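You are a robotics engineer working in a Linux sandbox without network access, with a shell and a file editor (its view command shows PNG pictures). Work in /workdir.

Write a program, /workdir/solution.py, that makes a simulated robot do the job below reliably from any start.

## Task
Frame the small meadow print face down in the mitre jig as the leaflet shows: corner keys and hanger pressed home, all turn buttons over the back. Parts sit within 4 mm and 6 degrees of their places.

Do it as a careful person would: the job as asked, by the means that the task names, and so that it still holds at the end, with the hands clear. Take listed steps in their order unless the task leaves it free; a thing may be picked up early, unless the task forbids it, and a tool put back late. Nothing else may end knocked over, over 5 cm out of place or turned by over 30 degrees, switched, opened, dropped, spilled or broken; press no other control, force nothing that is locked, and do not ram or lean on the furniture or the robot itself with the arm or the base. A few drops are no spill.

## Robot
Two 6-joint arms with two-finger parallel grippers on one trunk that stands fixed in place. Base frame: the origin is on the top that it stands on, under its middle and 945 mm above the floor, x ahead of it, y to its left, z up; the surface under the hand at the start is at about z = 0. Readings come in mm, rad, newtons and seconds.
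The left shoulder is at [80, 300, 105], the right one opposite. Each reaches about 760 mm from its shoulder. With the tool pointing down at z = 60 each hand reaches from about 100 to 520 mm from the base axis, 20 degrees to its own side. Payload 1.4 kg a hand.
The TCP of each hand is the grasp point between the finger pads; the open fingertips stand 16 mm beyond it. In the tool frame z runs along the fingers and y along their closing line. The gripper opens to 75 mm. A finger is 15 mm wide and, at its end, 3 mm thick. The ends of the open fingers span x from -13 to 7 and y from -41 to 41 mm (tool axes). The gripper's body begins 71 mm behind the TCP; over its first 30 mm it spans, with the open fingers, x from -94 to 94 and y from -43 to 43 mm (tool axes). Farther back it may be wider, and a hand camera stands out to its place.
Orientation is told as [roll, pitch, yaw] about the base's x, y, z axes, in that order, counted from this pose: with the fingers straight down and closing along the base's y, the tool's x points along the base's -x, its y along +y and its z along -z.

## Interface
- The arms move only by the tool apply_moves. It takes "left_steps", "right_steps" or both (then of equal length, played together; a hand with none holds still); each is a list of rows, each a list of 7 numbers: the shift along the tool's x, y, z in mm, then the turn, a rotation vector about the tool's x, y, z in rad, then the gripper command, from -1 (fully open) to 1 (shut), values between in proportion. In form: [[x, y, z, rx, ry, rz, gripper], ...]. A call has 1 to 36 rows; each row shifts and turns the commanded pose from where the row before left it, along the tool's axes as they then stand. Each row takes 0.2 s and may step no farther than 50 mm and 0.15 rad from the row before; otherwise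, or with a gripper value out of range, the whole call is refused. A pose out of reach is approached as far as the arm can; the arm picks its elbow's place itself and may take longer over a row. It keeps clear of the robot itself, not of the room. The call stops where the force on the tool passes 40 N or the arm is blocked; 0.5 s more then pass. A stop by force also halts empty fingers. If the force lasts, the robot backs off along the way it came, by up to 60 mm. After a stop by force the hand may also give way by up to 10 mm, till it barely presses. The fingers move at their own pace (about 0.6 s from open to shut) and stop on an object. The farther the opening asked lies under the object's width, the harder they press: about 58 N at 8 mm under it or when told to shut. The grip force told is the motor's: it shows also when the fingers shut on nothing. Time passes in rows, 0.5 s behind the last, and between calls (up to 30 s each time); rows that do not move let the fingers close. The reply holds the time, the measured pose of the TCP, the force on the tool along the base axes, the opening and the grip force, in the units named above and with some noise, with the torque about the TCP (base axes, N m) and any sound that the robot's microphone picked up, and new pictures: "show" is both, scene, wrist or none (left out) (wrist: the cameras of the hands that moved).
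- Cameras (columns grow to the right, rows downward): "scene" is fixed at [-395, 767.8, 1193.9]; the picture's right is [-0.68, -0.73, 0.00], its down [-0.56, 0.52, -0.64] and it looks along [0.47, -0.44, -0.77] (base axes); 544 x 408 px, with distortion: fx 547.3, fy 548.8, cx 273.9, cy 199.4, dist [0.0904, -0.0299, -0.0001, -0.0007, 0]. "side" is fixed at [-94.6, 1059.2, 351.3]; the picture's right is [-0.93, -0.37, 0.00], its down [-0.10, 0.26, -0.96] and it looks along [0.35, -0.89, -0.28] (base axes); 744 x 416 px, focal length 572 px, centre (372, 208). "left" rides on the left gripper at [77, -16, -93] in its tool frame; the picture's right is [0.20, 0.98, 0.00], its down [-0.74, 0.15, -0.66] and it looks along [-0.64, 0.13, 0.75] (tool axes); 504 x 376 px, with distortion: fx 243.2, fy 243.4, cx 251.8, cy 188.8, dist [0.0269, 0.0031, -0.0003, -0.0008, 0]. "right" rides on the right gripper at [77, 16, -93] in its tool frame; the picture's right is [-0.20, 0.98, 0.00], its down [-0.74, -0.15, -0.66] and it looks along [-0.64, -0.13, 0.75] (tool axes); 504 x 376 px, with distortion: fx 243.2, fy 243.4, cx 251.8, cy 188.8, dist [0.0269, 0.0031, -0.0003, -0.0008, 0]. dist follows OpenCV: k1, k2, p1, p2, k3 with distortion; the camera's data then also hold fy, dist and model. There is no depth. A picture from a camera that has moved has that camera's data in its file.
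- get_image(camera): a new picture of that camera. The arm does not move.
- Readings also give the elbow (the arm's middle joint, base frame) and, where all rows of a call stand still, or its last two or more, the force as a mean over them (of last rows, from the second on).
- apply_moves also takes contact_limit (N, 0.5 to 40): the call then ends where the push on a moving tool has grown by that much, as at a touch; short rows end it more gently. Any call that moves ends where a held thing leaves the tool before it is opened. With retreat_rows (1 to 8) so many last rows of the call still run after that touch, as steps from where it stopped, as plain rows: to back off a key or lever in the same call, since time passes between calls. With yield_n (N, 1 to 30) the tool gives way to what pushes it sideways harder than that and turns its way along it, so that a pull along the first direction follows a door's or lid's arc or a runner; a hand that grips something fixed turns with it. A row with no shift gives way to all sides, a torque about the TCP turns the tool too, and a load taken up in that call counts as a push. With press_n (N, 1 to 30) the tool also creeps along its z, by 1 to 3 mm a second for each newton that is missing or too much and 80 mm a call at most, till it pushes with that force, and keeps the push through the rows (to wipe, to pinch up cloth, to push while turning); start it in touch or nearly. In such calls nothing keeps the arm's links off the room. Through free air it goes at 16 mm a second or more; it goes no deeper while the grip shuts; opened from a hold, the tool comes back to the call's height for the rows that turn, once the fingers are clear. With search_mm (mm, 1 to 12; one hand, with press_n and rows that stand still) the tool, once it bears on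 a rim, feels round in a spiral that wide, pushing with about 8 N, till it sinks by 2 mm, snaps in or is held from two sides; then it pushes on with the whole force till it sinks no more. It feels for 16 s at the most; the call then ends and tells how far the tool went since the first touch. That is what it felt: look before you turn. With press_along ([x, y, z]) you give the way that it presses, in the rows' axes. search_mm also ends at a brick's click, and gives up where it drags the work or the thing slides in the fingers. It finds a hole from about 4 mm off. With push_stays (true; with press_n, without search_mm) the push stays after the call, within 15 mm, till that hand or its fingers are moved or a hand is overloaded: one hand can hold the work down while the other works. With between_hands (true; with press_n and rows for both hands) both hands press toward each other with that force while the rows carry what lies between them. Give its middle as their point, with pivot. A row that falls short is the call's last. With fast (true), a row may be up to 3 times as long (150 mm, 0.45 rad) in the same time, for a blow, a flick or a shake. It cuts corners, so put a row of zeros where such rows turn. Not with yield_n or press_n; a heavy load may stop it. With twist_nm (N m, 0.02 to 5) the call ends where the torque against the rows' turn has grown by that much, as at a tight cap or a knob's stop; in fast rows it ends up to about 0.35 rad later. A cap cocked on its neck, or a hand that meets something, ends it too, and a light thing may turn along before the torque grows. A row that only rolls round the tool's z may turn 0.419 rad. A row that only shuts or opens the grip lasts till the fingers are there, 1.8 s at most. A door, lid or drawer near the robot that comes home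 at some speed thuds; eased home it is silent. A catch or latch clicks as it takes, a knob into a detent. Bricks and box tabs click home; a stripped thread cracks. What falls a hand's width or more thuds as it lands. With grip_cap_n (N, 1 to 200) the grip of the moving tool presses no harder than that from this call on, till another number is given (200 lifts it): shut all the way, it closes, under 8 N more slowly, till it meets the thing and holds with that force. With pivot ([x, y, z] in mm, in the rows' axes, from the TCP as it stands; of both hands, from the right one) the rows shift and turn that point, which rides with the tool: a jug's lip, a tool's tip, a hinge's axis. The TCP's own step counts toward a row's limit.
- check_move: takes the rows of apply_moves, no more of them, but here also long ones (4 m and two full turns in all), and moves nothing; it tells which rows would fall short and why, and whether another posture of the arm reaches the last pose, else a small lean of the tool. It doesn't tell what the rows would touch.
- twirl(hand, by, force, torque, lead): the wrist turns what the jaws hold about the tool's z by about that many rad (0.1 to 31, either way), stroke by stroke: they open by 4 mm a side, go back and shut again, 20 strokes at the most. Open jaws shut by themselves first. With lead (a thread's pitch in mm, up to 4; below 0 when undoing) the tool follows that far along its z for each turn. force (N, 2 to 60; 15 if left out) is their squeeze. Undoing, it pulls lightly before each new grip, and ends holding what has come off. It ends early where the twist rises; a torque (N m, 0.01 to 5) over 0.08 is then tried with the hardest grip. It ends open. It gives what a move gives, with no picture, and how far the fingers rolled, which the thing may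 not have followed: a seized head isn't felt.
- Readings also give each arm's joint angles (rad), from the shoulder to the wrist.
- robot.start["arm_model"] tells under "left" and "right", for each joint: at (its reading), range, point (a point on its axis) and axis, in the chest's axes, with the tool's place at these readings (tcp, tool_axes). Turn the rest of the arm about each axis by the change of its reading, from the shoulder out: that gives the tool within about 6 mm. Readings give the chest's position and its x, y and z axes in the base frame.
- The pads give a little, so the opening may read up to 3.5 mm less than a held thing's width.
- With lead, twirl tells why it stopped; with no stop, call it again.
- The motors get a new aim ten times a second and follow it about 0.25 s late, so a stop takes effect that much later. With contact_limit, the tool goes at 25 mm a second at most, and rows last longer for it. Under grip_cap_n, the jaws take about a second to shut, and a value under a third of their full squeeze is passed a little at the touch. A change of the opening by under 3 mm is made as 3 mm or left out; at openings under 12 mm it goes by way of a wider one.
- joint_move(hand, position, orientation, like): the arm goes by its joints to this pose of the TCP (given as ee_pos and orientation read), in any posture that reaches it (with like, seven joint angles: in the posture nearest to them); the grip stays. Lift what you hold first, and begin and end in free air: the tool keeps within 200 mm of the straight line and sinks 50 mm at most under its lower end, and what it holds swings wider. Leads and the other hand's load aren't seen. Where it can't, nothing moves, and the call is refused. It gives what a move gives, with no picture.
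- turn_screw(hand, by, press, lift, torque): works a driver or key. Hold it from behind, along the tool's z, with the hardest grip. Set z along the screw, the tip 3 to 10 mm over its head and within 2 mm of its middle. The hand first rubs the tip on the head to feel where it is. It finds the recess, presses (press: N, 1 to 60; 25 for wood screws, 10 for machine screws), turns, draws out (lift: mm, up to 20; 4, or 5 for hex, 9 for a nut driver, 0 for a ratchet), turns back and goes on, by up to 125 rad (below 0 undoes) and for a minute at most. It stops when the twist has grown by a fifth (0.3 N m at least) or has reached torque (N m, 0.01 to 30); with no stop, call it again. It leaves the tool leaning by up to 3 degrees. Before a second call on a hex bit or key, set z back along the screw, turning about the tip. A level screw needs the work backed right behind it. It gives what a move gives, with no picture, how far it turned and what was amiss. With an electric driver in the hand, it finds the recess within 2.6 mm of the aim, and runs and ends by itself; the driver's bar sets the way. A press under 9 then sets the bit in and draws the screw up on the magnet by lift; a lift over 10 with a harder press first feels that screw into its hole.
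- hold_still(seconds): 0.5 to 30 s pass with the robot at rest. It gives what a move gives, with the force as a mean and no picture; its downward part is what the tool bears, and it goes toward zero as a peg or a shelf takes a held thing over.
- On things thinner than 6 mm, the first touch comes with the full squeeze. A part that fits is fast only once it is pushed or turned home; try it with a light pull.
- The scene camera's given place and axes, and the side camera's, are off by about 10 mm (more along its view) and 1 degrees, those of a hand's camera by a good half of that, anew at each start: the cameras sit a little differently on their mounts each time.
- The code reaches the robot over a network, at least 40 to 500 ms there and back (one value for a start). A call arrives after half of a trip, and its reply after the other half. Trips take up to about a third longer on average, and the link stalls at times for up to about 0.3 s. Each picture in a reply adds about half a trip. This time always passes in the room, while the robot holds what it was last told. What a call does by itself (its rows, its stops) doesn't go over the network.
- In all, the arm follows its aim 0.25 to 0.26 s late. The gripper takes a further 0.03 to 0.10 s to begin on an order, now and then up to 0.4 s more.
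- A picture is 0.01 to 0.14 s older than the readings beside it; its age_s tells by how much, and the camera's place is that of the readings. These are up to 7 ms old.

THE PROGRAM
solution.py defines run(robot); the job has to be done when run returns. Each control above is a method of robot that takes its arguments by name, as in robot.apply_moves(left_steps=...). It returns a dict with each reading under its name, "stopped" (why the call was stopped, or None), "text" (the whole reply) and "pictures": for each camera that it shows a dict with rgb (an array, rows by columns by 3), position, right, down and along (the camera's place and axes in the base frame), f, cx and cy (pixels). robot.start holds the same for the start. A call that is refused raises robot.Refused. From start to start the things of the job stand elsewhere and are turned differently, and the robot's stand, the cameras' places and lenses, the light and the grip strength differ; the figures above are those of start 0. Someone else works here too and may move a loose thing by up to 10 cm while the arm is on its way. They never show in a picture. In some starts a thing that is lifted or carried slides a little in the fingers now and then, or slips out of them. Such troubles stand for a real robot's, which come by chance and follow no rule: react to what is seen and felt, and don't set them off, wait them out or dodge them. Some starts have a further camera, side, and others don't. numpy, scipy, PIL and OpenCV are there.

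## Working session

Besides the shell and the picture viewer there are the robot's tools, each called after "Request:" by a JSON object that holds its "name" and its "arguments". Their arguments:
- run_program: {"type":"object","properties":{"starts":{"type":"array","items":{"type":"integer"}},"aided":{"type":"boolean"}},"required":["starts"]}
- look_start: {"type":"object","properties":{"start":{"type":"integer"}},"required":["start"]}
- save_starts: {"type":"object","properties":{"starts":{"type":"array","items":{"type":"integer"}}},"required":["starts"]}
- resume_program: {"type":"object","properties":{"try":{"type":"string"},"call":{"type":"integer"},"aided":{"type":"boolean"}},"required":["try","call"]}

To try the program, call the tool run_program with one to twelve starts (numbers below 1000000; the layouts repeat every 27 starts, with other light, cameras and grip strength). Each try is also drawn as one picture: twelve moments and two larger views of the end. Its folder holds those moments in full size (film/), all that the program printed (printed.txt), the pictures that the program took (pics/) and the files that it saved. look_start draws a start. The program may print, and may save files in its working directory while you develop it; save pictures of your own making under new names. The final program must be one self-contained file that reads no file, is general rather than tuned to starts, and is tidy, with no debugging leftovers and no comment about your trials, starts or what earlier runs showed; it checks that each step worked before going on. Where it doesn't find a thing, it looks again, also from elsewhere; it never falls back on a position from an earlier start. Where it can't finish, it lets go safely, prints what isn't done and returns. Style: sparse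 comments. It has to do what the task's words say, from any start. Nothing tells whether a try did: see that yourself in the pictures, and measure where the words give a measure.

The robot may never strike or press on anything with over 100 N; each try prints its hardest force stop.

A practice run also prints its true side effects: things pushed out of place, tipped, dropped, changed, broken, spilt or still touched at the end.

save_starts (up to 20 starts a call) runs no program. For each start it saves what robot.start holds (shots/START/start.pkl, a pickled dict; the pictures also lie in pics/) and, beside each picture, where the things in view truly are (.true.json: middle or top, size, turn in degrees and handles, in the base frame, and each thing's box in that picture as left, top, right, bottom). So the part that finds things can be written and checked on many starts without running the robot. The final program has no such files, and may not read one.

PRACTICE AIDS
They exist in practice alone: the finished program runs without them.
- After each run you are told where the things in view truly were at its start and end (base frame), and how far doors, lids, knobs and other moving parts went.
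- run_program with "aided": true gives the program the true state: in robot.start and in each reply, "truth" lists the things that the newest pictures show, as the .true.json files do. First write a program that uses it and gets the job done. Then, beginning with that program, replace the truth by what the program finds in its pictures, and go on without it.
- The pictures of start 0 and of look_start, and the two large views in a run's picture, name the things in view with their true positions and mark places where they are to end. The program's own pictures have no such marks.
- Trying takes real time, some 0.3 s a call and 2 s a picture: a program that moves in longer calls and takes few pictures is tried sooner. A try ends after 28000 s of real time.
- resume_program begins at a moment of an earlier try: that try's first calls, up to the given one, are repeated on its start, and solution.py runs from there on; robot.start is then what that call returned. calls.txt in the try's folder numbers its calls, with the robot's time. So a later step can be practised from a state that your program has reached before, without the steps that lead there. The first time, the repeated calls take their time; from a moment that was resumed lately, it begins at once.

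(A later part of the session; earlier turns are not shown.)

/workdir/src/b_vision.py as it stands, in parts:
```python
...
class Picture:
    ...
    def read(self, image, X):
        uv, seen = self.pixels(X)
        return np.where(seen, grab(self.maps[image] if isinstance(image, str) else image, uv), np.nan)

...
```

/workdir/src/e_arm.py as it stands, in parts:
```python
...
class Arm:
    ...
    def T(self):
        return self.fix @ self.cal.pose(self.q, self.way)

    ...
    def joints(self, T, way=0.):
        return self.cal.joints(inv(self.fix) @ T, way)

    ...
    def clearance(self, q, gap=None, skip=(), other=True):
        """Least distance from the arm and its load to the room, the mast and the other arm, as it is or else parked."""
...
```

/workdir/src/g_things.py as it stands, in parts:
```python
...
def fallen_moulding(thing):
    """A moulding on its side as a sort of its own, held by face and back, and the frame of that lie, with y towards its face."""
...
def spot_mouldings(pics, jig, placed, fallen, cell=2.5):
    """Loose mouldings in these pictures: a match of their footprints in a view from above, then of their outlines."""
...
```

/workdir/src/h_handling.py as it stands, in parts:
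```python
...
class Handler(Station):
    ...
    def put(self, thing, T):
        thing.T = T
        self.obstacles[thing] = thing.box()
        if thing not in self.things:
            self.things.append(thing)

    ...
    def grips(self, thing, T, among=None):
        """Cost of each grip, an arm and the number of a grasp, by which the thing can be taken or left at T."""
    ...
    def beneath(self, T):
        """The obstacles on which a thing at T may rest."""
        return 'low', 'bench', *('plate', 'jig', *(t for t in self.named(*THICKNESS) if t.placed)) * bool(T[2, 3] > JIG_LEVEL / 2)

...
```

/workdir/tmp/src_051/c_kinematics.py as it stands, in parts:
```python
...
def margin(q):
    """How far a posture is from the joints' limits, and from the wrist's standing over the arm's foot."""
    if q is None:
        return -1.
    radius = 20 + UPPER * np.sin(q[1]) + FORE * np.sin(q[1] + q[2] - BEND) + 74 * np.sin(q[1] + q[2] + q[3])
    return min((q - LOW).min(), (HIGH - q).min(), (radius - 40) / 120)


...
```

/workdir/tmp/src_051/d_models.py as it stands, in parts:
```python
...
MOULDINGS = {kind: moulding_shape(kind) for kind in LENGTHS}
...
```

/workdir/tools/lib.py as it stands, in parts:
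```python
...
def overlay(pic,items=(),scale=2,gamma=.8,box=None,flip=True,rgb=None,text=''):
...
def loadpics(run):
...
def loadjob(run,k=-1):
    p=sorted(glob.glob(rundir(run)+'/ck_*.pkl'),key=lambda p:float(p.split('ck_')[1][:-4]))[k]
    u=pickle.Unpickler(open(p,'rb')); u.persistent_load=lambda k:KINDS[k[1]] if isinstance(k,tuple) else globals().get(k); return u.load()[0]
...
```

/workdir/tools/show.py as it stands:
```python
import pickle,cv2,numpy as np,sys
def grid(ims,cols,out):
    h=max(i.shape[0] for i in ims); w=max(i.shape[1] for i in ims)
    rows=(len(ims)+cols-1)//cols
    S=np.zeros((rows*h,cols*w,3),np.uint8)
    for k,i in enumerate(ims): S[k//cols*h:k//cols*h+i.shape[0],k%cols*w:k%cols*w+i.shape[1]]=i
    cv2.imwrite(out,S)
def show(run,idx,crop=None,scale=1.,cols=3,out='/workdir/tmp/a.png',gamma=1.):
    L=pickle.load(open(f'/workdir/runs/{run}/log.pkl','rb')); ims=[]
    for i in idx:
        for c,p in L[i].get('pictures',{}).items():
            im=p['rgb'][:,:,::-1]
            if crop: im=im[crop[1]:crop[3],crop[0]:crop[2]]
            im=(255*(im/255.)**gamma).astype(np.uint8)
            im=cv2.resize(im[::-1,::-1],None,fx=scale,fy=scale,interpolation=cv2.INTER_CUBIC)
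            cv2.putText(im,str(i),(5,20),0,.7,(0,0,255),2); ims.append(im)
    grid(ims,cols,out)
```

Request:
{"name": "run_program", "arguments": {"starts": [165,166,167,168,169,170], "aided": true}}

```text
start 165: the program ran to its end; ended at 1130 s after 451 calls; force stops 0; side effects: none; picture: runs/054_start165/film.png
truly, at the start (base frame, mm): long walnut moulding middle [334.0, 416.0, 11.0], turned -10.0 degrees; short walnut moulding middle [303.0, 492.0, 11.0], turned 3.0 degrees; long walnut moulding middle [348.0, 594.0, 11.0], turned -27.0 degrees; short walnut moulding middle [252.0, 339.0, 11.0], turned -178.0 degrees; acrylic glazing middle [436.0, -223.0, 70.0], turned 0.0 degrees; window mount middle [436.0, -295.0, 70.0], turned 0.0 degrees; small meadow print middle [436.0, -187.0, 70.0], turned 0.0 degrees; foam filler sheet middle [436.0, -260.0, 70.0], turned 0.0 degrees; hardboard back middle [435.0, -334.0, 70.0], turned 0.0 degrees; dovetail key middle [383.0, -390.0, 8.0], turned -86.0 degrees; dovetail key middle [333.0, -74.0, 8.0], turned -151.0 degrees; dovetail key middle [196.0, -358.0, 8.0], turned -151.0 degrees; dovetail key middle [404.0, -50.0, 8.0], turned 144.0 degrees; press-on hanger middle [152.0, -269.0, 5.0], turned -74.0 degrees; second turn button middle [383.0, 409.0, 26.0], turned to 0.0 degrees (shut 0.0, open 110.0); first turn button middle [305.0, 423.0, 26.0], turned to 0.0 degrees (shut 0.0, open 110.0)
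truly, at the end (base frame, mm): long walnut moulding middle [374.0, 116.0, 23.0], turned 90.0 degrees; short walnut moulding middle [300.0, 16.0, 23.0], turned 0.0 degrees; long walnut moulding middle [311.0, 516.0, 13.0], turned -32.0 degrees; short walnut moulding middle [299.0, 214.0, 23.0], turned 180.0 degrees; acrylic glazing middle [436.0, -223.0, 70.0], turned 0.0 degrees; window mount middle [436.0, -295.0, 70.0], turned 0.0 degrees; small meadow print middle [436.0, -187.0, 70.0], turned 0.0 degrees; foam filler sheet middle [436.0, -260.0, 70.0], turned 0.0 degrees; hardboard back middle [435.0, -334.0, 70.0], turned 0.0 degrees; dovetail key middle [383.0, -390.0, 8.0], turned -86.0 degrees; dovetail key middle [333.0, -74.0, 8.0], turned -151.0 degrees; dovetail key middle [196.0, -358.0, 8.0], turned -151.0 degrees; press-on hanger middle [152.0, -269.0, 5.0], turned -74.0 degrees; fourth turn button middle [293.0, 542.0, 5.0], turned to 0.0 degrees (shut 0.0, open 110.0); fifth turn button middle [360.0, 500.0, 5.0], turned to 0.3 degrees (shut 0.0, open 110.0); sixth turn button middle [289.0, 212.0, 38.0], turned to 0.0 degrees (shut 0.0, open 110.0)
truly, parts that move: second turn button turns from 0 (shut) to 110 (open) degrees: 0 at the start, 0 to 0 on the way, 0 at the end; first turn button turns from 0 (shut) to 110 (open) degrees: 0 at the start, 0 to 0 on the way, 0 at the end; sixth turn button turns from 0 (shut) to 110 (open) degrees: 0 at the start, 0 to 0 on the way, 0 at the end; third turn button turns from 0 (shut) to 110 (open) degrees: 0 at the start, 0 to 0 on the way, 0 at the end; fourth turn button turns from 0 (shut) to 110 (open) degrees: 0 at the start, 0 to 0 on the way, 0 at the end; fifth turn button turns from 0 (shut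) to 110 (open) degrees: 0 at the start, 0 to 0.3 on the way, 0.3 at the end
<run_path>.Failed: a long could not be fitted

start 166: the program ran to its end; ended at 570 s after 273 calls; force stops 0; side effects: none; picture: runs/054_start166/film.png
truly, at the start (base frame, mm): long walnut moulding middle [283.0, 107.0, 11.0], turned -167.0 degrees; short walnut moulding middle [359.0, 297.0, 11.0], turned 0.0 degrees; long walnut moulding middle [323.0, 399.0, 11.0], turned -27.0 degrees; short walnut moulding middle [333.0, 209.0, 11.0], turned -161.0 degrees; acrylic glazing middle [440.0, -385.0, 70.0], turned 0.0 degrees; window mount middle [440.0, -457.0, 70.0], turned 0.0 degrees; small meadow print middle [440.0, -349.0, 70.0], turned 0.0 degrees; foam filler sheet middle [440.0, -422.0, 70.0], turned 0.0 degrees; hardboard back middle [440.0, -497.0, 70.0], turned 0.0 degrees; dovetail key middle [309.0, -443.0, 8.0], turned 95.0 degrees; dovetail key middle [283.0, -283.0, 8.0], turned 89.0 degrees; dovetail key middle [174.0, -334.0, 8.0], turned 98.0 degrees; dovetail key middle [297.0, -593.0, 8.0], turned -50.0 degrees; press-on hanger middle [124.0, -475.0, 5.0], turned 156.0 degrees; third turn button middle [369.0, 299.0, 26.0], turned to 0.0 degrees (shut 0.0, open 110.0); fifth turn button middle [368.0, 378.0, 26.0], turned to 0.0 degrees (shut 0.0, open 110.0)
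truly, at the end (base frame, mm): long walnut moulding middle [374.0, -86.0, 23.0], turned 90.0 degrees; short walnut moulding middle [300.0, -185.0, 23.0], turned 0.0 degrees; long walnut moulding middle [226.0, -86.0, 23.0], turned -90.0 degrees; short walnut moulding middle [299.0, 15.0, 23.0], turned 180.0 degrees; acrylic glazing middle [440.0, -385.0, 70.0], turned 0.0 degrees; window mount middle [440.0, -457.0, 70.0], turned 0.0 degrees; small meadow print middle [440.0, -349.0, 70.0], turned 0.0 degrees; foam filler sheet middle [440.0, -422.0, 70.0], turned 0.0 degrees; hardboard back middle [440.0, -497.0, 70.0], turned 0.0 degrees; dovetail key middle [309.0, -443.0, 8.0], turned 95.0 degrees; dovetail key middle [283.0, -283.0, 8.0], turned 89.0 degrees; dovetail key middle [174.0, -334.0, 8.0], turned 98.0 degrees; dovetail key middle [297.0, -593.0, 8.0], turned -50.0 degrees; press-on hanger middle [124.0, -475.0, 5.0], turned 156.0 degrees; wave print middle [293.0, 585.0, 21.0], turned -90.0 degrees; third turn button middle [311.0, -183.0, 38.0], turned to 0.0 degrees (shut 0.0, open 110.0)
truly, parts that move: third turn button turns from 0 (shut) to 110 (open) degrees: 0 at the start, 0 to 0 on the way, 0 at the end; fifth turn button turns from 0 (shut) to 110 (open) degrees: 0 at the start, 0 to 0 on the way, 0 at the end; fourth turn button turns from 0 (shut) to 110 (open) degrees: 0 at the start, 0 to 0 on the way, 0 at the end; sixth turn button turns from 0 (shut) to 110 (open) degrees: 0 at the start, 0 to 0 on the way, 0 at the end; second turn button turns from 0 (shut) to 110 (open) degrees: 0 at the start, 0 to 0 on the way, 0 at the end; first turn button turns from 0 (shut) to 110 (open) degrees: 0 at the start, 0 to 0 on the way,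 0 at the end
laid

start 167: the program ran to its end; ended at 555 s after 305 calls; force stops 0; side effects: none; picture: runs/054_start167/film.png
truly, at the start (base frame, mm): long walnut moulding middle [408.0, 188.0, 11.0], turned -6.0 degrees; short walnut moulding middle [117.0, 103.0, 11.0], turned 174.0 degrees; long walnut moulding middle [394.0, 398.0, 11.0], turned 19.0 degrees; short walnut moulding middle [323.0, 276.0, 11.0], turned -178.0 degrees; acrylic glazing middle [450.0, -386.0, 70.0], turned -4.0 degrees; window mount middle [445.0, -458.0, 70.0], turned -4.0 degrees; small meadow print middle [453.0, -350.0, 70.0], turned -4.0 degrees; foam filler sheet middle [448.0, -423.0, 70.0], turned -4.0 degrees; hardboard back middle [442.0, -497.0, 70.0], turned -4.0 degrees; dovetail key middle [151.0, -534.0, 8.0], turned -5.0 degrees; dovetail key middle [371.0, -556.0, 8.0], turned 15.0 degrees; dovetail key middle [345.0, -274.0, 8.0], turned -63.0 degrees; dovetail key middle [174.0, -475.0, 8.0], turned -60.0 degrees; press-on hanger middle [279.0, -469.0, 5.0], turned 3.0 degrees; sixth turn button middle [313.0, 274.0, 26.0], turned to 0.0 degrees (shut 0.0, open 110.0); fourth turn button middle [366.0, 390.0, 26.0], turned to 0.0 degrees (shut 0.0, open 110.0)
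truly, at the end (base frame, mm): long walnut moulding middle [226.0, -86.0, 23.0], turned -90.0 degrees; short walnut moulding middle [300.0, -185.0, 23.0], turned 0.0 degrees; long walnut moulding middle [374.0, -86.0, 23.0], turned 90.0 degrees; short walnut moulding middle [299.0, 15.0, 23.0], turned 180.0 degrees; acrylic glazing middle [450.0, -386.0, 70.0], turned -4.0 degrees; window mount middle [445.0, -458.0, 70.0], turned -4.0 degrees; small meadow print middle [453.0, -350.0, 70.0], turned -4.0 degrees; foam filler sheet middle [448.0, -423.0, 70.0], turned -4.0 degrees; hardboard back middle [442.0, -497.0, 70.0], turned -4.0 degrees; dovetail key middle [151.0, -534.0, 8.0], turned -5.0 degrees; dovetail key middle [371.0, -556.0, 8.0], turned 15.0 degrees; dovetail key middle [345.0, -274.0, 8.0], turned -63.0 degrees; dovetail key middle [174.0, -475.0, 8.0], turned -60.0 degrees; press-on hanger middle [279.0, -469.0, 5.0], turned 3.0 degrees; wave print middle [293.0, 585.0, 21.0], turned -90.0 degrees; bow print middle [293.0, 675.0, 21.0], turned -90.0 degrees
truly, parts that move: sixth turn button turns from 0 (shut) to 110 (open) degrees: 0 at the start, 0 to 0 on the way, 0 at the end; fourth turn button turns from 0 (shut) to 110 (open) degrees: 0 at the start, 0 to 0 on the way, 0 at the end; third turn button turns from 0 (shut) to 110 (open) degrees: 0 at the start, 0 to 0 on the way, 0 at the end; first turn button turns from 0 (shut) to 110 (open) degrees: 0 at the start, 0 to 0.1 on the way, 0.1 at the end; fifth turn button turns from 0 (shut) to 110 (open) degrees: 0 at the start, 0 to 0 on the way, 0 at the end; second turn button turns from 0 (shut) to 110 (open) degrees: 0 at the start, 0 to 0 on the way, 0 at the end
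laid

start 168: the program ran to its end; ended at 633 s after 309 calls; force stops 0; side effects: none; picture: runs/054_start168/film.png
truly, at the start (base frame, mm): long walnut moulding middle [283.0, 121.0, 11.0], turned 14.0 degrees; short walnut moulding middle [338.0, 303.0, 11.0], turned -8.0 degrees; long walnut moulding middle [386.0, 377.0, 11.0], turned 0.0 degrees; short walnut moulding middle [333.0, 213.0, 11.0], turned -4.0 degrees; acrylic glazing middle [412.0, -379.0, 70.0], turned -11.0 degrees; window mount middle [398.0, -450.0, 70.0], turned -11.0 degrees; small meadow print middle [418.0, -344.0, 70.0], turned -11.0 degrees; foam filler sheet middle [404.0, -416.0, 70.0], turned -11.0 degrees; hardboard back middle [390.0, -488.0, 70.0], turned -11.0 degrees; dovetail key middle [447.0, -548.0, 8.0], turned 168.0 degrees; dovetail key middle [376.0, -232.0, 8.0], turned -170.0 degrees; dovetail key middle [309.0, -275.0, 8.0], turned 74.0 degrees; dovetail key middle [395.0, -582.0, 8.0], turned 137.0 degrees; press-on hanger middle [260.0, -268.0, 5.0], turned -104.0 degrees; third turn button middle [348.0, 303.0, 26.0], turned to 0.0 degrees (shut 0.0, open 110.0); fifth turn button middle [435.0, 379.0, 26.0], turned to 0.0 degrees (shut 0.0, open 110.0)
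truly, at the end (base frame, mm): long walnut moulding middle [374.0, -85.0, 23.0], turned 90.0 degrees; short walnut moulding middle [299.0, 15.0, 23.0], turned 180.0 degrees; long walnut moulding middle [226.0, -85.0, 23.0], turned -90.0 degrees; short walnut moulding middle [300.0, -185.0, 23.0], turned 0.0 degrees; acrylic glazing middle [412.0, -379.0, 70.0], turned -11.0 degrees; window mount middle [398.0, -450.0, 70.0], turned -11.0 degrees; small meadow print middle [418.0, -344.0, 70.0], turned -11.0 degrees; foam filler sheet middle [404.0, -416.0, 70.0], turned -11.0 degrees; hardboard back middle [390.0, -488.0, 70.0], turned -11.0 degrees; dovetail key middle [447.0, -548.0, 8.0], turned 168.0 degrees; dovetail key middle [376.0, -232.0, 8.0], turned -170.0 degrees; dovetail key middle [309.0, -275.0, 8.0], turned 74.0 degrees; dovetail key middle [395.0, -582.0, 8.0], turned 137.0 degrees; press-on hanger middle [260.0, -268.0, 5.0], turned -104.0 degrees; wave print middle [293.0, 585.0, 21.0], turned -90.0 degrees; slotted sheet holder middle [404.0, -416.0, 13.0], turned -101.0 degrees
truly, parts that move: third turn button turns from 0 (shut) to 110 (open) degrees: 0 at the start, 0 to 0 on the way, 0 at the end; fifth turn button turns from 0 (shut) to 110 (open) degrees: 0 at the start, 0 to 0 on the way, 0 at the end; fourth turn button turns from 0 (shut) to 110 (open) degrees: 0 at the start, 0 to 0 on the way, 0 at the end; first turn button turns from 0 (shut) to 110 (open) degrees: 0 at the start, 0 to 0.7 on the way, 0.7 at the end; sixth turn button turns from 0 (shut) to 110 (open) degrees: 0 at the start, 0 to 0 on the way, 0 at the end; second turn button turns from 0 (shut) to 110 (open) degrees: 0 at the start, 0 to 0.4 on the way,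 0.4 at the end
laid

start 169: the program ran to its end; ended at 659 s after 310 calls; force stops 0; side effects: none; picture: runs/054_start169/film.png
truly, at the start (base frame, mm): long walnut moulding middle [499.0, 367.0, 11.0], turned -4.0 degrees; short walnut moulding middle [485.0, 456.0, 11.0], turned 15.0 degrees; long walnut moulding middle [390.0, 604.0, 11.0], turned 0.0 degrees; short walnut moulding middle [176.0, 458.0, 11.0], turned 159.0 degrees; acrylic glazing middle [507.0, -185.0, 70.0], turned -3.0 degrees; window mount middle [504.0, -259.0, 70.0], turned -3.0 degrees; small meadow print middle [510.0, -151.0, 70.0], turned -3.0 degrees; foam filler sheet middle [506.0, -224.0, 70.0], turned -3.0 degrees; hardboard back middle [502.0, -298.0, 70.0], turned -3.0 degrees; dovetail key middle [375.0, -236.0, 8.0], turned -85.0 degrees; dovetail key middle [258.0, -115.0, 8.0], turned -38.0 degrees; dovetail key middle [103.0, -151.0, 8.0], turned -64.0 degrees; dovetail key middle [337.0, -305.0, 8.0], turned -58.0 degrees; press-on hanger middle [306.0, -352.0, 5.0], turned -94.0 degrees; first turn button middle [470.0, 371.0, 26.0], turned to 0.0 degrees (shut 0.0, open 110.0); second turn button middle [549.0, 366.0, 26.0], turned to 0.0 degrees (shut 0.0, open 110.0)
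truly, at the end (base frame, mm): long walnut moulding middle [226.0, 115.0, 23.0], turned -90.0 degrees; short walnut moulding middle [299.0, 15.0, 23.0], turned 0.0 degrees; long walnut moulding middle [374.0, 114.0, 23.0], turned 90.0 degrees; short walnut moulding middle [299.0, 214.0, 23.0], turned 180.0 degrees; acrylic glazing middle [507.0, -185.0, 70.0], turned -3.0 degrees; window mount middle [504.0, -259.0, 70.0], turned -3.0 degrees; small meadow print middle [510.0, -151.0, 70.0], turned -3.0 degrees; foam filler sheet middle [506.0, -224.0, 70.0], turned -3.0 degrees; hardboard back middle [502.0, -298.0, 70.0], turned -3.0 degrees; dovetail key middle [375.0, -236.0, 8.0], turned -85.0 degrees; dovetail key middle [258.0, -115.0, 8.0], turned -38.0 degrees; dovetail key middle [103.0, -151.0, 8.0], turned -64.0 degrees; dovetail key middle [337.0, -305.0, 8.0], turned -58.0 degrees; press-on hanger middle [306.0, -352.0, 5.0], turned -94.0 degrees; sixth turn button middle [289.0, 212.0, 38.0], turned to 0.0 degrees (shut 0.0, open 110.0); first turn button middle [228.0, 144.0, 38.0], turned to 0.0 degrees (shut 0.0, open 110.0)
truly, parts that move: first turn button turns from 0 (shut) to 110 (open) degrees: 0 at the start, 0 to 0 on the way, 0 at the end; second turn button turns from 0 (shut) to 110 (open) degrees: 0 at the start, 0 to 0.4 on the way, 0.4 at the end; sixth turn button turns from 0 (shut) to 110 (open) degrees: 0 at the start, 0 to 0 on the way, 0 at the end; fourth turn button turns from 0 (shut) to 110 (open) degrees: 0 at the start, 0 to 0 on the way, 0 at the end; third turn button turns from 0 (shut) to 110 (open) degrees: 0 at the start, 0 to 0 on the way, 0 at the end; fifth turn button turns from 0 (shut) to 110 (open) degrees: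 0 at the start, 0 to 0 on the way, 0 at the end
laid

start 170: the program ran to its end; ended at 477 s after 257 calls; force stops 0; side effects: none; picture: runs/054_start170/film.png
truly, at the start (base frame, mm): long walnut moulding middle [289.0, 147.0, 11.0], turned -2.0 degrees; short walnut moulding middle [375.0, 287.0, 11.0], turned -1.0 degrees; long walnut moulding middle [453.0, 390.0, 11.0], turned 21.0 degrees; short walnut moulding middle [267.0, 214.0, 11.0], turned 7.0 degrees; acrylic glazing middle [421.0, -389.0, 70.0], turned -3.0 degrees; window mount middle [417.0, -461.0, 70.0], turned -3.0 degrees; small meadow print middle [423.0, -353.0, 70.0], turned -3.0 degrees; foam filler sheet middle [419.0, -426.0, 70.0], turned -3.0 degrees; hardboard back middle [416.0, -500.0, 70.0], turned -3.0 degrees; dovetail key middle [145.0, -254.0, 8.0], turned -30.0 degrees; dovetail key middle [216.0, -312.0, 8.0], turned -154.0 degrees; dovetail key middle [165.0, -196.0, 8.0], turned 175.0 degrees; dovetail key middle [488.0, -579.0, 8.0], turned -149.0 degrees; press-on hanger middle [389.0, -273.0, 5.0], turned 82.0 degrees; third turn button middle [385.0, 289.0, 26.0], turned to 0.0 degrees (shut 0.0, open 110.0); fourth turn button middle [425.0, 382.0, 26.0], turned to 0.0 degrees (shut 0.0, open 110.0)
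truly, at the end (base frame, mm): long walnut moulding middle [374.0, -86.0, 23.0], turned 90.0 degrees; short walnut moulding middle [300.0, 14.0, 23.0], turned -180.0 degrees; long walnut moulding middle [226.0, -86.0, 23.0], turned -90.0 degrees; short walnut moulding middle [300.0, -185.0, 23.0], turned 0.0 degrees; acrylic glazing middle [421.0, -389.0, 70.0], turned -3.0 degrees; window mount middle [417.0, -461.0, 70.0], turned -3.0 degrees; small meadow print middle [423.0, -353.0, 70.0], turned -3.0 degrees; foam filler sheet middle [419.0, -426.0, 70.0], turned -3.0 degrees; hardboard back middle [416.0, -500.0, 70.0], turned -3.0 degrees; dovetail key middle [145.0, -254.0, 8.0], turned -30.0 degrees; dovetail key middle [216.0, -312.0, 8.0], turned -154.0 degrees; dovetail key middle [165.0, -196.0, 8.0], turned 175.0 degrees; dovetail key middle [488.0, -579.0, 8.0], turned -149.0 degrees; press-on hanger middle [389.0, -273.0, 5.0], turned 82.0 degrees; wave print middle [293.0, 585.0, 21.0], turned -90.0 degrees; slotted sheet holder middle [419.0, -426.0, 13.0], turned -93.0 degrees
truly, parts that move: third turn button turns from 0 (shut) to 110 (open) degrees: 0 at the start, 0 to 0 on the way, 0 at the end; fourth turn button turns from 0 (shut) to 110 (open) degrees: 0 at the start, 0 to 0 on the way, 0 at the end; sixth turn button turns from 0 (shut) to 110 (open) degrees: 0 at the start, 0 to 0.2 on the way, 0.2 at the end; first turn button turns from 0 (shut) to 110 (open) degrees: 0 at the start, 0 to 0 on the way, 0 at the end; second turn button turns from 0 (shut) to 110 (open) degrees: 0 at the start, 0 to 0 on the way, 0 at the end; fifth turn button turns from 0 (shut) to 110 (open) degrees: 0 at the start, 0 to 0 on the way, 0 at the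 end
laid
```

```bash
cd /workdir && for s in 165 166 167 168 169 170; do echo == $s; grep -a -E "tipping|TROUBLE|DROP|laid|home" runs/054_start$s/log.txt | sed 's/np.float64//g' | cut -c1-170 | head -40; done
```

```text
== 165
[107 p26] home
[119 p27] DROP long 45 [343.79 588.13  84.17]
[120 p27] TROUBLE dropped
[161 p36] home
[199 p43] home
    try: job.lay_mouldings(); print('laid')
== 166
[108 p27] TROUBLE the short is gone
[150 p34] home
[159 p35] DROP long -50 [260.5  106.67  91.62]
[160 p35] TROUBLE dropped
[199 p40] home
[232 p44] home
[240 p45] DROP short -45 [333.45 211.72  90.83]
[241 p45] TROUBLE dropped
[272 p50] home
== 167
[107 p27] DROP short -50 [142.86 106.01  88.86]
[108 p27] TROUBLE dropped
[154 p33] home
[205 p39] home
[219 p40] DROP long 45 [404.92 185.42  86.39]
[220 p40] TROUBLE dropped
[234 p42] TROUBLE the long was missed
[272 p47] home
[304 p51] home
== 168
[137 p31] home
[147 p32] DROP long -50 [280.37 115.33  84.7 ]
[148 p32] TROUBLE dropped
[185 p37] home
[214 p41] home
[223 p42] DROP short -45 [336.89 297.21  86.8 ]
[224 p42] TROUBLE dropped
[245 p49] tipping [328.01 213.57  -0.98] -177.85 (-89.0, 89.0, -11, 11, 0, 30) left 5 (array([323.72, 270.58,  13.89]), (139.8404039867452))
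[308 p57] home
== 169
[142 p40] DROP short -50 [175.11 461.11  90.35]
[143 p40] TROUBLE dropped
[178 p46] home
[211 p50] home
[226 p51] DROP long -45 [451.43 367.25  92.5 ]
[227 p51] TROUBLE dropped
[262 p56] home
[275 p57] TROUBLE the short was missed
[308 p63] home
== 170
[77 p22] TROUBLE the short is gone
[89 p24] DROP short 50 [268.51 214.34  87.67]
[90 p24] TROUBLE dropped
[123 p29] home
[157 p33] home
[171 p34] DROP long -50 [456.96 386.89  85.33]
[172 p34] TROUBLE dropped
[224 p44] home
[256 p48] home
```

View /workdir/runs/054_start165/film.png

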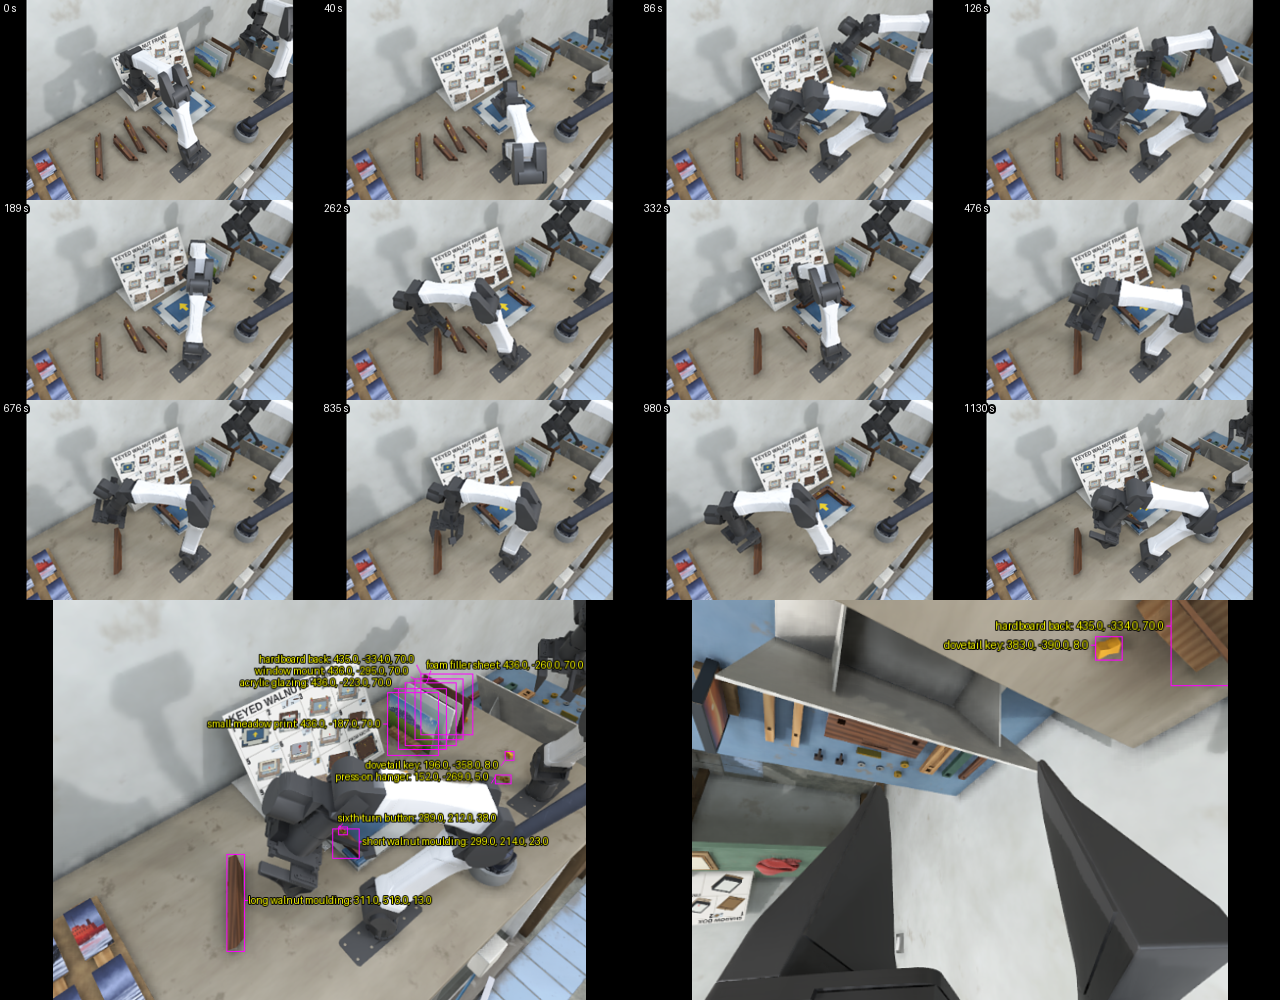

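```bash
cd /workdir && sed 's/np.float64//g' runs/054_start165/log.txt | sed -n '/DROP/,$p' | cut -c1-170 | grep -v -E "anchor|offset" | head -60; cat tools/lib.py | head -60; cat tmp/t_tip3.py | head -50
```

```text
[119 p27] DROP long 45 [343.79 588.13  84.17]
[120 p27] TROUBLE dropped
[135 p32] plan long [334.16 415.12  -0.94] 3.93 left 4 [374.67 114.04  12.  ] 90.04 True
[138 p33] refit 0.99 275 [-0.85  0.17  0.53 -0.02  0.03 -0.09]
[142 p33] grip 23.2 [0.66 0.35 1.83 0.12 0.29 0.07] 49.8
[146 p34] hold 0.94 190 [-1.67  0.    2.05 -0.05  0.62  0.14]
[161 p36] refit 0.96 438 [ 0.65  0.28  0.19  0.09  0.49 -0.03]
[161 p36] home
[170 p39] plan short [251.64 336.79  -0.38] 2.0 left 5 [300.61 213.5   12.  ] -179.96 True
[173 p40] refit 0.98 205 [-1.3  -0.54 -0.32 -0.11 -0.34 -0.  ]
[178 p40] grip 23.2 [ 0.66  0.02  0.83  0.14  0.71 -0.02] 49.8
[182 p41] hold 0.82 118 [-0.86  0.11  0.3  -0.01 -0.24 -0.  ]
[199 p43] refit 0.93 305 [ 0.45  0.17  0.32  0.03  0.26 -0.09]
[199 p43] home
[451 p126] Traceback (most recent call last):
  File "solution.py", line 2359, in dev_run
    try: body(job)
         ~~~~^^^^^
  File "solution.py", line 2379, in body
    try: job.lay_mouldings(); print('laid')
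         ~~~~~~~~~~~~~~~~~^^
  File "solution.py", line 1914, in lay_mouldings
    self.fit_all([(name, self.jig @ slot) for name, slot in SIDES.values()], self.lay_moulding, self.jig[:3, 3] + [0, 330, 0])
    ~~~~~~~~~~~~^^^^^^^^^^^^^^^^^^^^^^^^^^^^^^^^^^^^^^^^^^^^^^^^^^^^^^^^^^^^^^^^^^^^^^^^^^^^^^^^^^^^^^^^^^^^^^^^^^^^^^^^^^^^^^
  File "solution.py", line 1817, in fit_all
    raise Failed(f'a {goals[0][0]} could not be fitted')
<run_path>.Failed: a long could not be fitted

[451 p126] END real 954.59 cpu 316.72
import glob,pickle,sys,json,time
sys.path[:0]=['/workdir/tools']
for _f in sorted(glob.glob('/workdir/src/[a-y]_*.py')): exec(compile(open(_f).read(),_f,'exec'))
np.set_printoptions(precision=2, suppress=True, linewidth=170)
from show import grid
def overlay(pic,items=(),scale=2,gamma=.8,box=None,flip=True,rgb=None,text=''):
    src=np.clip(pic.im if rgb is None else rgb,0,255)
    im=cv2.resize((255*(src[:,:,::-1]/255)**gamma).astype(np.uint8),None,fx=scale,fy=scale,interpolation=cv2.INTER_CUBIC)
    for shape,T in items:
        uv=shape.outline(pic,inv(pic.T)@T,gap=3/scale*1.5)[1] if isinstance(shape,Shape) else pic.pixels(app(T,shape))[0]
        for u in (uv+.5)*scale-.5:
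            if 0<=u[0]<im.shape[1]-1 and 0<=u[1]<im.shape[0]-1: im[int(u[1]+.5),int(u[0]+.5)]=(0,255,0)
    if box is not None:
        if len(box)==2:
            c=pic.pixels(np.array([box[0]],float))[0][0]; h=box[1]; c=np.clip(c,h,pic.size-h); box=[c[0]-h,c[1]-h,c[0]+h,c[1]+h]
        b=(np.array(box)*scale).astype(int); im=im[b[1]:b[3],b[0]:b[2]]
    im=np.ascontiguousarray(im[::-1,::-1] if flip else im)
    if text: cv2.putText(im,str(text),(4,18),0,.6,(0,0,255),2)
    return im
def mapview(pic):
    m=pic.maps; return (m['blue'][...,None]*[0,0,255]+m['yellow'][...,None]*[255,255,0]+m['wood'][...,None]*[200,0,0]+m['finger'][...,None]*[0,110,0]+pic.hidden[...,None]*[40,40,40]).astype(np.float32)
def qof(r,c): return joints_for(1 if c=='left' else -1,pose(r[c+'_ee_pos'],Rotation.from_euler('xyz',r[c+'_orientation']).as_matrix()@DOWN))
def oldpics(run,cal='006_start4'):
    xs,Jg,mounts,_=pickle.load(open('/workdir/tmp/cal.pkl','rb'))[cal]; L=pickle.load(open(f'/workdir/runs/{run}/log.pkl','rb')); out={}
    for i,r in enumerate(L):
        for c,d in r.get('pictures',{}).items():
            sd=1 if c=='left' else -1; q=qof(r,c)
            out[i]=Picture(d,mounts[sd],r[c+'_opening'],Calibration(sd,xs[sd]).pose(q,np.clip((q-qof(L[i-1],c))/.002,-1,1))@mounts[sd])
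    return out,Jg
def rectify(pic,T,x0,x1,y0,y1,res,gamma=.7,ticks=5):
    X,Y=np.meshgrid(np.arange(x0,x1,res),np.arange(y1,y0,-res)); uv=pic.pixels(app(T,np.stack([X,Y,0*X],-1)))[0].astype(np.float32)
    im=cv2.remap(pic.im,uv[...,0],uv[...,1],cv2.INTER_CUBIC); im=(255*(np.clip(im[:,:,::-1],0,255)/255)**gamma).astype(np.uint8)
    if ticks:
        for x in np.arange(np.ceil(x0/ticks)*ticks,x1,ticks):
            for y in np.arange(np.ceil(y0/ticks)*ticks,y1,ticks): cv2.circle(im,(int((x-x0)/res+.5),int((y1-y)/res+.5)),2 if x==0 or y==0 else 1,(0,255,0),-1)
    return im
def shapefit(make,P,names,views,reaches=(4,3,2,2),slack=(3,3,3,2,2,2),sig=2.):
    """views: [pics,T]; make(P) must keep its edges in order."""
    P=np.array(P,float); sig=np.ones(len(P))*sig
    for reach in reaches:
        S=make(P); dE=[(make(P+e*.01).edges-S.edges)/.01 for e in np.eye(len(P))]; A=np.diag(1/sig**2); B=np.zeros(len(P)); al=[]
        for v in views:
            v[1]=Fit(v[0],S,v[1],slack,(reach,reach)).T; T=v[1]; Js=[];Jp=[];R=[]
            for pic in v[0]:
                C=inv(pic.T)@T; X,uv,N,k=S.outline(pic,C,2.); k=S.kinds[k]
                if not len(X): continue
                ok,at=find_edges(pic,uv,N,k,reach); X,N,at=X[ok],N[ok],at[ok]
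                a=S.edges[:,0]; d=S.edges[:,1]-a; t=np.clip(((X[:,None]-a)*d).sum(2)/(d*d).sum(1),0,1); i=norm(a+t[...,None]*d-X[:,None],axis=2).argmin(1); t=t[np.arange(len(i)),i][:,None]
                f=lambda C,X:((pic.project(app(C,X))-at)*N).sum(1); r=f(C,X); R.append(r)
                Jp.append(np.stack([(f(C@twist(e*1e-4),X)-r)/1e-4 for e in np.eye(6)],1)); Js.append(np.stack([(f(C,X+.01*(D[i,0]*(1-t)+D[i,1]*t))-r)/.01 for D in dE],1))
            if not R: continue
            r=np.concatenate(R); w=np.sqrt(1/(1+(r/(reach/4))**2))[:,None]; Jp=np.vstack(Jp)*w; Js=np.vstack(Js)*w; s=np.r_[slack[:3],rad(slack[3:])]+1e-6
            Hp=Jp.T@Jp+np.diag(1/s**2); K=Js.T@Jp@np.linalg.inv(Hp); A+=Js.T@Js-K@Jp.T@Js; B+=Js.T@(r*w[:,0])-K@Jp.T@(r*w[:,0]); al.append(r)
        P=P-np.linalg.solve(A,B); al=np.concatenate(al)
    print(len(al),'med',np.median(abs(al)).round(3),dict(zip(names.split(),P.round(2).tolist())),'sd',np.sqrt(np.diag(np.linalg.inv(A))).round(2))
    return P
def rundir(run):
    import os
    return f'/workdir/runs/{run}' if os.path.isdir(f'/workdir/runs/{run}') else sorted(glob.glob(f'/workdir/runs/{run}*'))[0]
def loadpics(run):
exec(open('tools/lib.py').read())
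rng=np.random.default_rng(0)
FLIP=shift(z=16)@turn(x=180)
for run in '052_start153','052_start148':
    job=loadjob(run,1)
    for t in job.things: t.doubtful=False
    stat=Counter(); t0=time.time()
    for n in range(45):
        x,y=rng.uniform((120,-480),(420,-170))+[0,job.jig[1,3]]
        lie=[resting(KEY,turn(x=90)),resting(KEY,turn(x=90))@FLIP,FLIP,resting(KEY,turn(y=90))][[0,1,0,1,2,3][n%6]]
        thing=Thing(KINDS['key'],flat(x,y,0,rng.uniform(0,360))@lie,1,True); K=thing.T
        if box_gaps(moved(K,thing.kind.balls),[b for k,b in job.obstacles.items() if k not in('bench','low')]).min()<0 or ball_gap(moved(K,thing.kind.balls),FEET)<0: continue
        thing.kind,T=fallen_key(thing); job.put(thing,T)
        costs=job.grips(thing,T); w=job.tipping(thing,costs); exact=list(itertools.product(job.arms,range(2)))
        if w:
            E=w[2]@inv(T)@K; low=app(E,KEY.edges[:,0])[:,2].min()
            stat['tip']+=1
            if n<12: print(n%6,T[:3,3],w[0].name,w[1],w[2][:3,3],'up',E[2,2].round(2),'low',low.round(1),'tips',app(w[2]@thing.kind.grasps[w[1]][1],[(5.5,0,16),(-6,0,16)])[:,2])
        elif costs:
            arm,i=min(costs,key=costs.get); hold=inv(thing.kind.grasps[i][1])
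            ok=sum(min(margin(arm.joints(shift(z=z)@P@inv(hold))) for z in (0,30))>.08 and arm.room(P@inv(hold),32,job.beneath(P)+(thing,))>3 and bool(job.grips(thing,P,exact)) for P in job.rests(thing,True)+job.rests(thing,False))
            stat['aside' if ok else 'no place']+=1
        else: stat['no grip']+=1; print('no grip',T[:3,3])
        job.forget(thing)
    print(run,stat,round(time.time()-t0))
```

```bash
cd /workdir && sed -n 60,90p tools/lib.py; cat > tmp/t54.py <<'EOF'
exec(open('tools/lib.py').read())
job=loadjob('054_start165',0); P=loadpics('054_start165'); print(type(P),len(P))
job.racked={}
for k in (44,45,46,47,48,49):
    pic=P[k]; print(k,pic.T[:3,3])
EOF
python tmp/t54.py
```

```text
def loadpics(run):
    run=rundir(run); out={}
    class Lazy(dict):
        def __getitem__(s,i):
            n,side,d,m,o,T,q,way=dict.__getitem__(s,i); d=dict(d); d['rgb']=cv2.imdecode(d['rgb'],1); p=Picture(d,m,o,T); p.side,p.q,p.way,p.data=side,q,way,d; return p
    out=Lazy()
    with open(run+'/pics.pkl','rb') as f:
        while True:
            try: x=pickle.load(f); out[x[0]]=x
            except EOFError: return out
def loadjob(run,k=-1):
    p=sorted(glob.glob(rundir(run)+'/ck_*.pkl'),key=lambda p:float(p.split('ck_')[1][:-4]))[k]
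    u=pickle.Unpickler(open(p,'rb')); u.persistent_load=lambda k:KINDS[k[1]] if isinstance(k,tuple) else globals().get(k); return u.load()[0]
def sheet(run,idx,scale=.8,cols=4,gamma=.8,out='/workdir/tmp/a.png'):
    P=loadpics(run); grid([overlay(P[i],scale=scale,gamma=gamma,text=i) for i in idx if i in P],cols,out)
def truth(start):
    out=[]
    for f in glob.glob(f'/workdir/shots/{start if start<30 else start%27}/pics/*.true.json'):
        t=json.load(open(f))
        for x in (t if isinstance(t,list) else t['things']):
            k=x.get('centre')
            if not any(y['name']==x['name'] and y.get('centre')==k for y in out): out.append(x)
    return out
def rehide(p,job):
    a=job.left if p.side>0 else job.right
    for x in job.arms: x.load=None
    p.hide(a.balls(p.q)[-14:]); return p
def near_truth(t,start):
    c=app(t.T,(np.mean(t.kind.extent[:2]),0,0)); b=min((x for x in truth(start) if 'size' in x),key=lambda x:norm(np.array(x['centre'][:2])-c[:2]))
    return b['name'],(c[:2]-b['centre'][:2]).round(1),round(wrap(yaw_of(t.T)-b['yaw']),1)
class _Keep: pass
<class '__main__.loadpics.<locals>.Lazy'> 126
44 [239.81 520.85 208.3 ]
45 [330.71 445.87 210.88]
46 [154.39 460.18 270.65]
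47 [112.73 571.06 282.92]
48 [240.38 499.61 208.29]
49 [331.67 442.45 212.11]
```

```bash
cd /workdir && cat > tmp/t54.py <<'EOF'
exec(open('tools/lib.py').read())
def say(*a): print(*a)
job=loadjob('054_start165',0); P=loadpics('054_start165')
pics=[P[44],P[45]]
found=spot_mouldings(pics,job.jig,[],True)
for t in found:
    print(t.kind.name,t.T,t.score,t.doubtful)
    if t.doubtful:
        print('roll',np.degrees(np.arctan2(t.T[2,1],t.T[2,2])))
        T0=t.T
        t.kind,T=fallen_moulding(t); print(T); job.obstacles.pop('unseen'); job.put(t,T)
        print(job.grips(t,T))
        for i,(c,G) in enumerate(t.kind.grasps):
            q=job.left.joints(T@G); print(i,round(margin(q),2),(T@G)[:3,3],round(job.left.clearance(q,t.kind.width+14,(t,*job.beneath(T)),False),1))
grid([overlay(p,[(MOULDINGS['long'],T0)],scale=1.5) for p in pics],2,'tmp/a.png')
EOF
rm -f tmp/a.png; python tmp/t54.py
```

```text
Traceback (most recent call last):
  File "/workdir/tmp/t54.py", line 15, in <module>
    grid([overlay(p,[(MOULDINGS['long'],T0)],scale=1.5) for p in pics],2,'tmp/a.png')
                                        ^^
NameError: name 'T0' is not defined
```

View /workdir/tmp/a.png

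```text
The path /workdir/tmp/a.png does not exist. Please provide a valid path.
```

```bash
cd /workdir && cat > tmp/t54.py <<'EOF'
exec(open('tools/lib.py').read())
def say(*a): print(*a)
job=loadjob('054_start165',0); P=loadpics('054_start165')
ims=[]
for idx in ([44,45],[44,45,46],[44,45,46,47],[48,49]):
    pics=[P[i] for i in idx]
    found=spot_mouldings(pics,job.jig,[],True)
    print(idx,[(t.kind.name,t.T[:3,3],np.degrees(np.arctan2(t.T[2,1],t.T[2,2])).round(),round(t.score,1)) for t in found])
    for t in found:
      if t.doubtful and t.T[1,3]>400: T0=t.T
grid([overlay(P[i],[(MOULDINGS['long'],T0)],scale=1.3) for i in (44,45,46,47)],2,'tmp/a.png')
EOF
rm -f tmp/a.png; python tmp/t54.py
```

```text
[44, 45] []
[44, 45, 46] []
[44, 45, 46, 47] [('long', array([305.57, 505.95,  16.35]), np.float64(-113.0), 20.4)]
[48, 49] []
```

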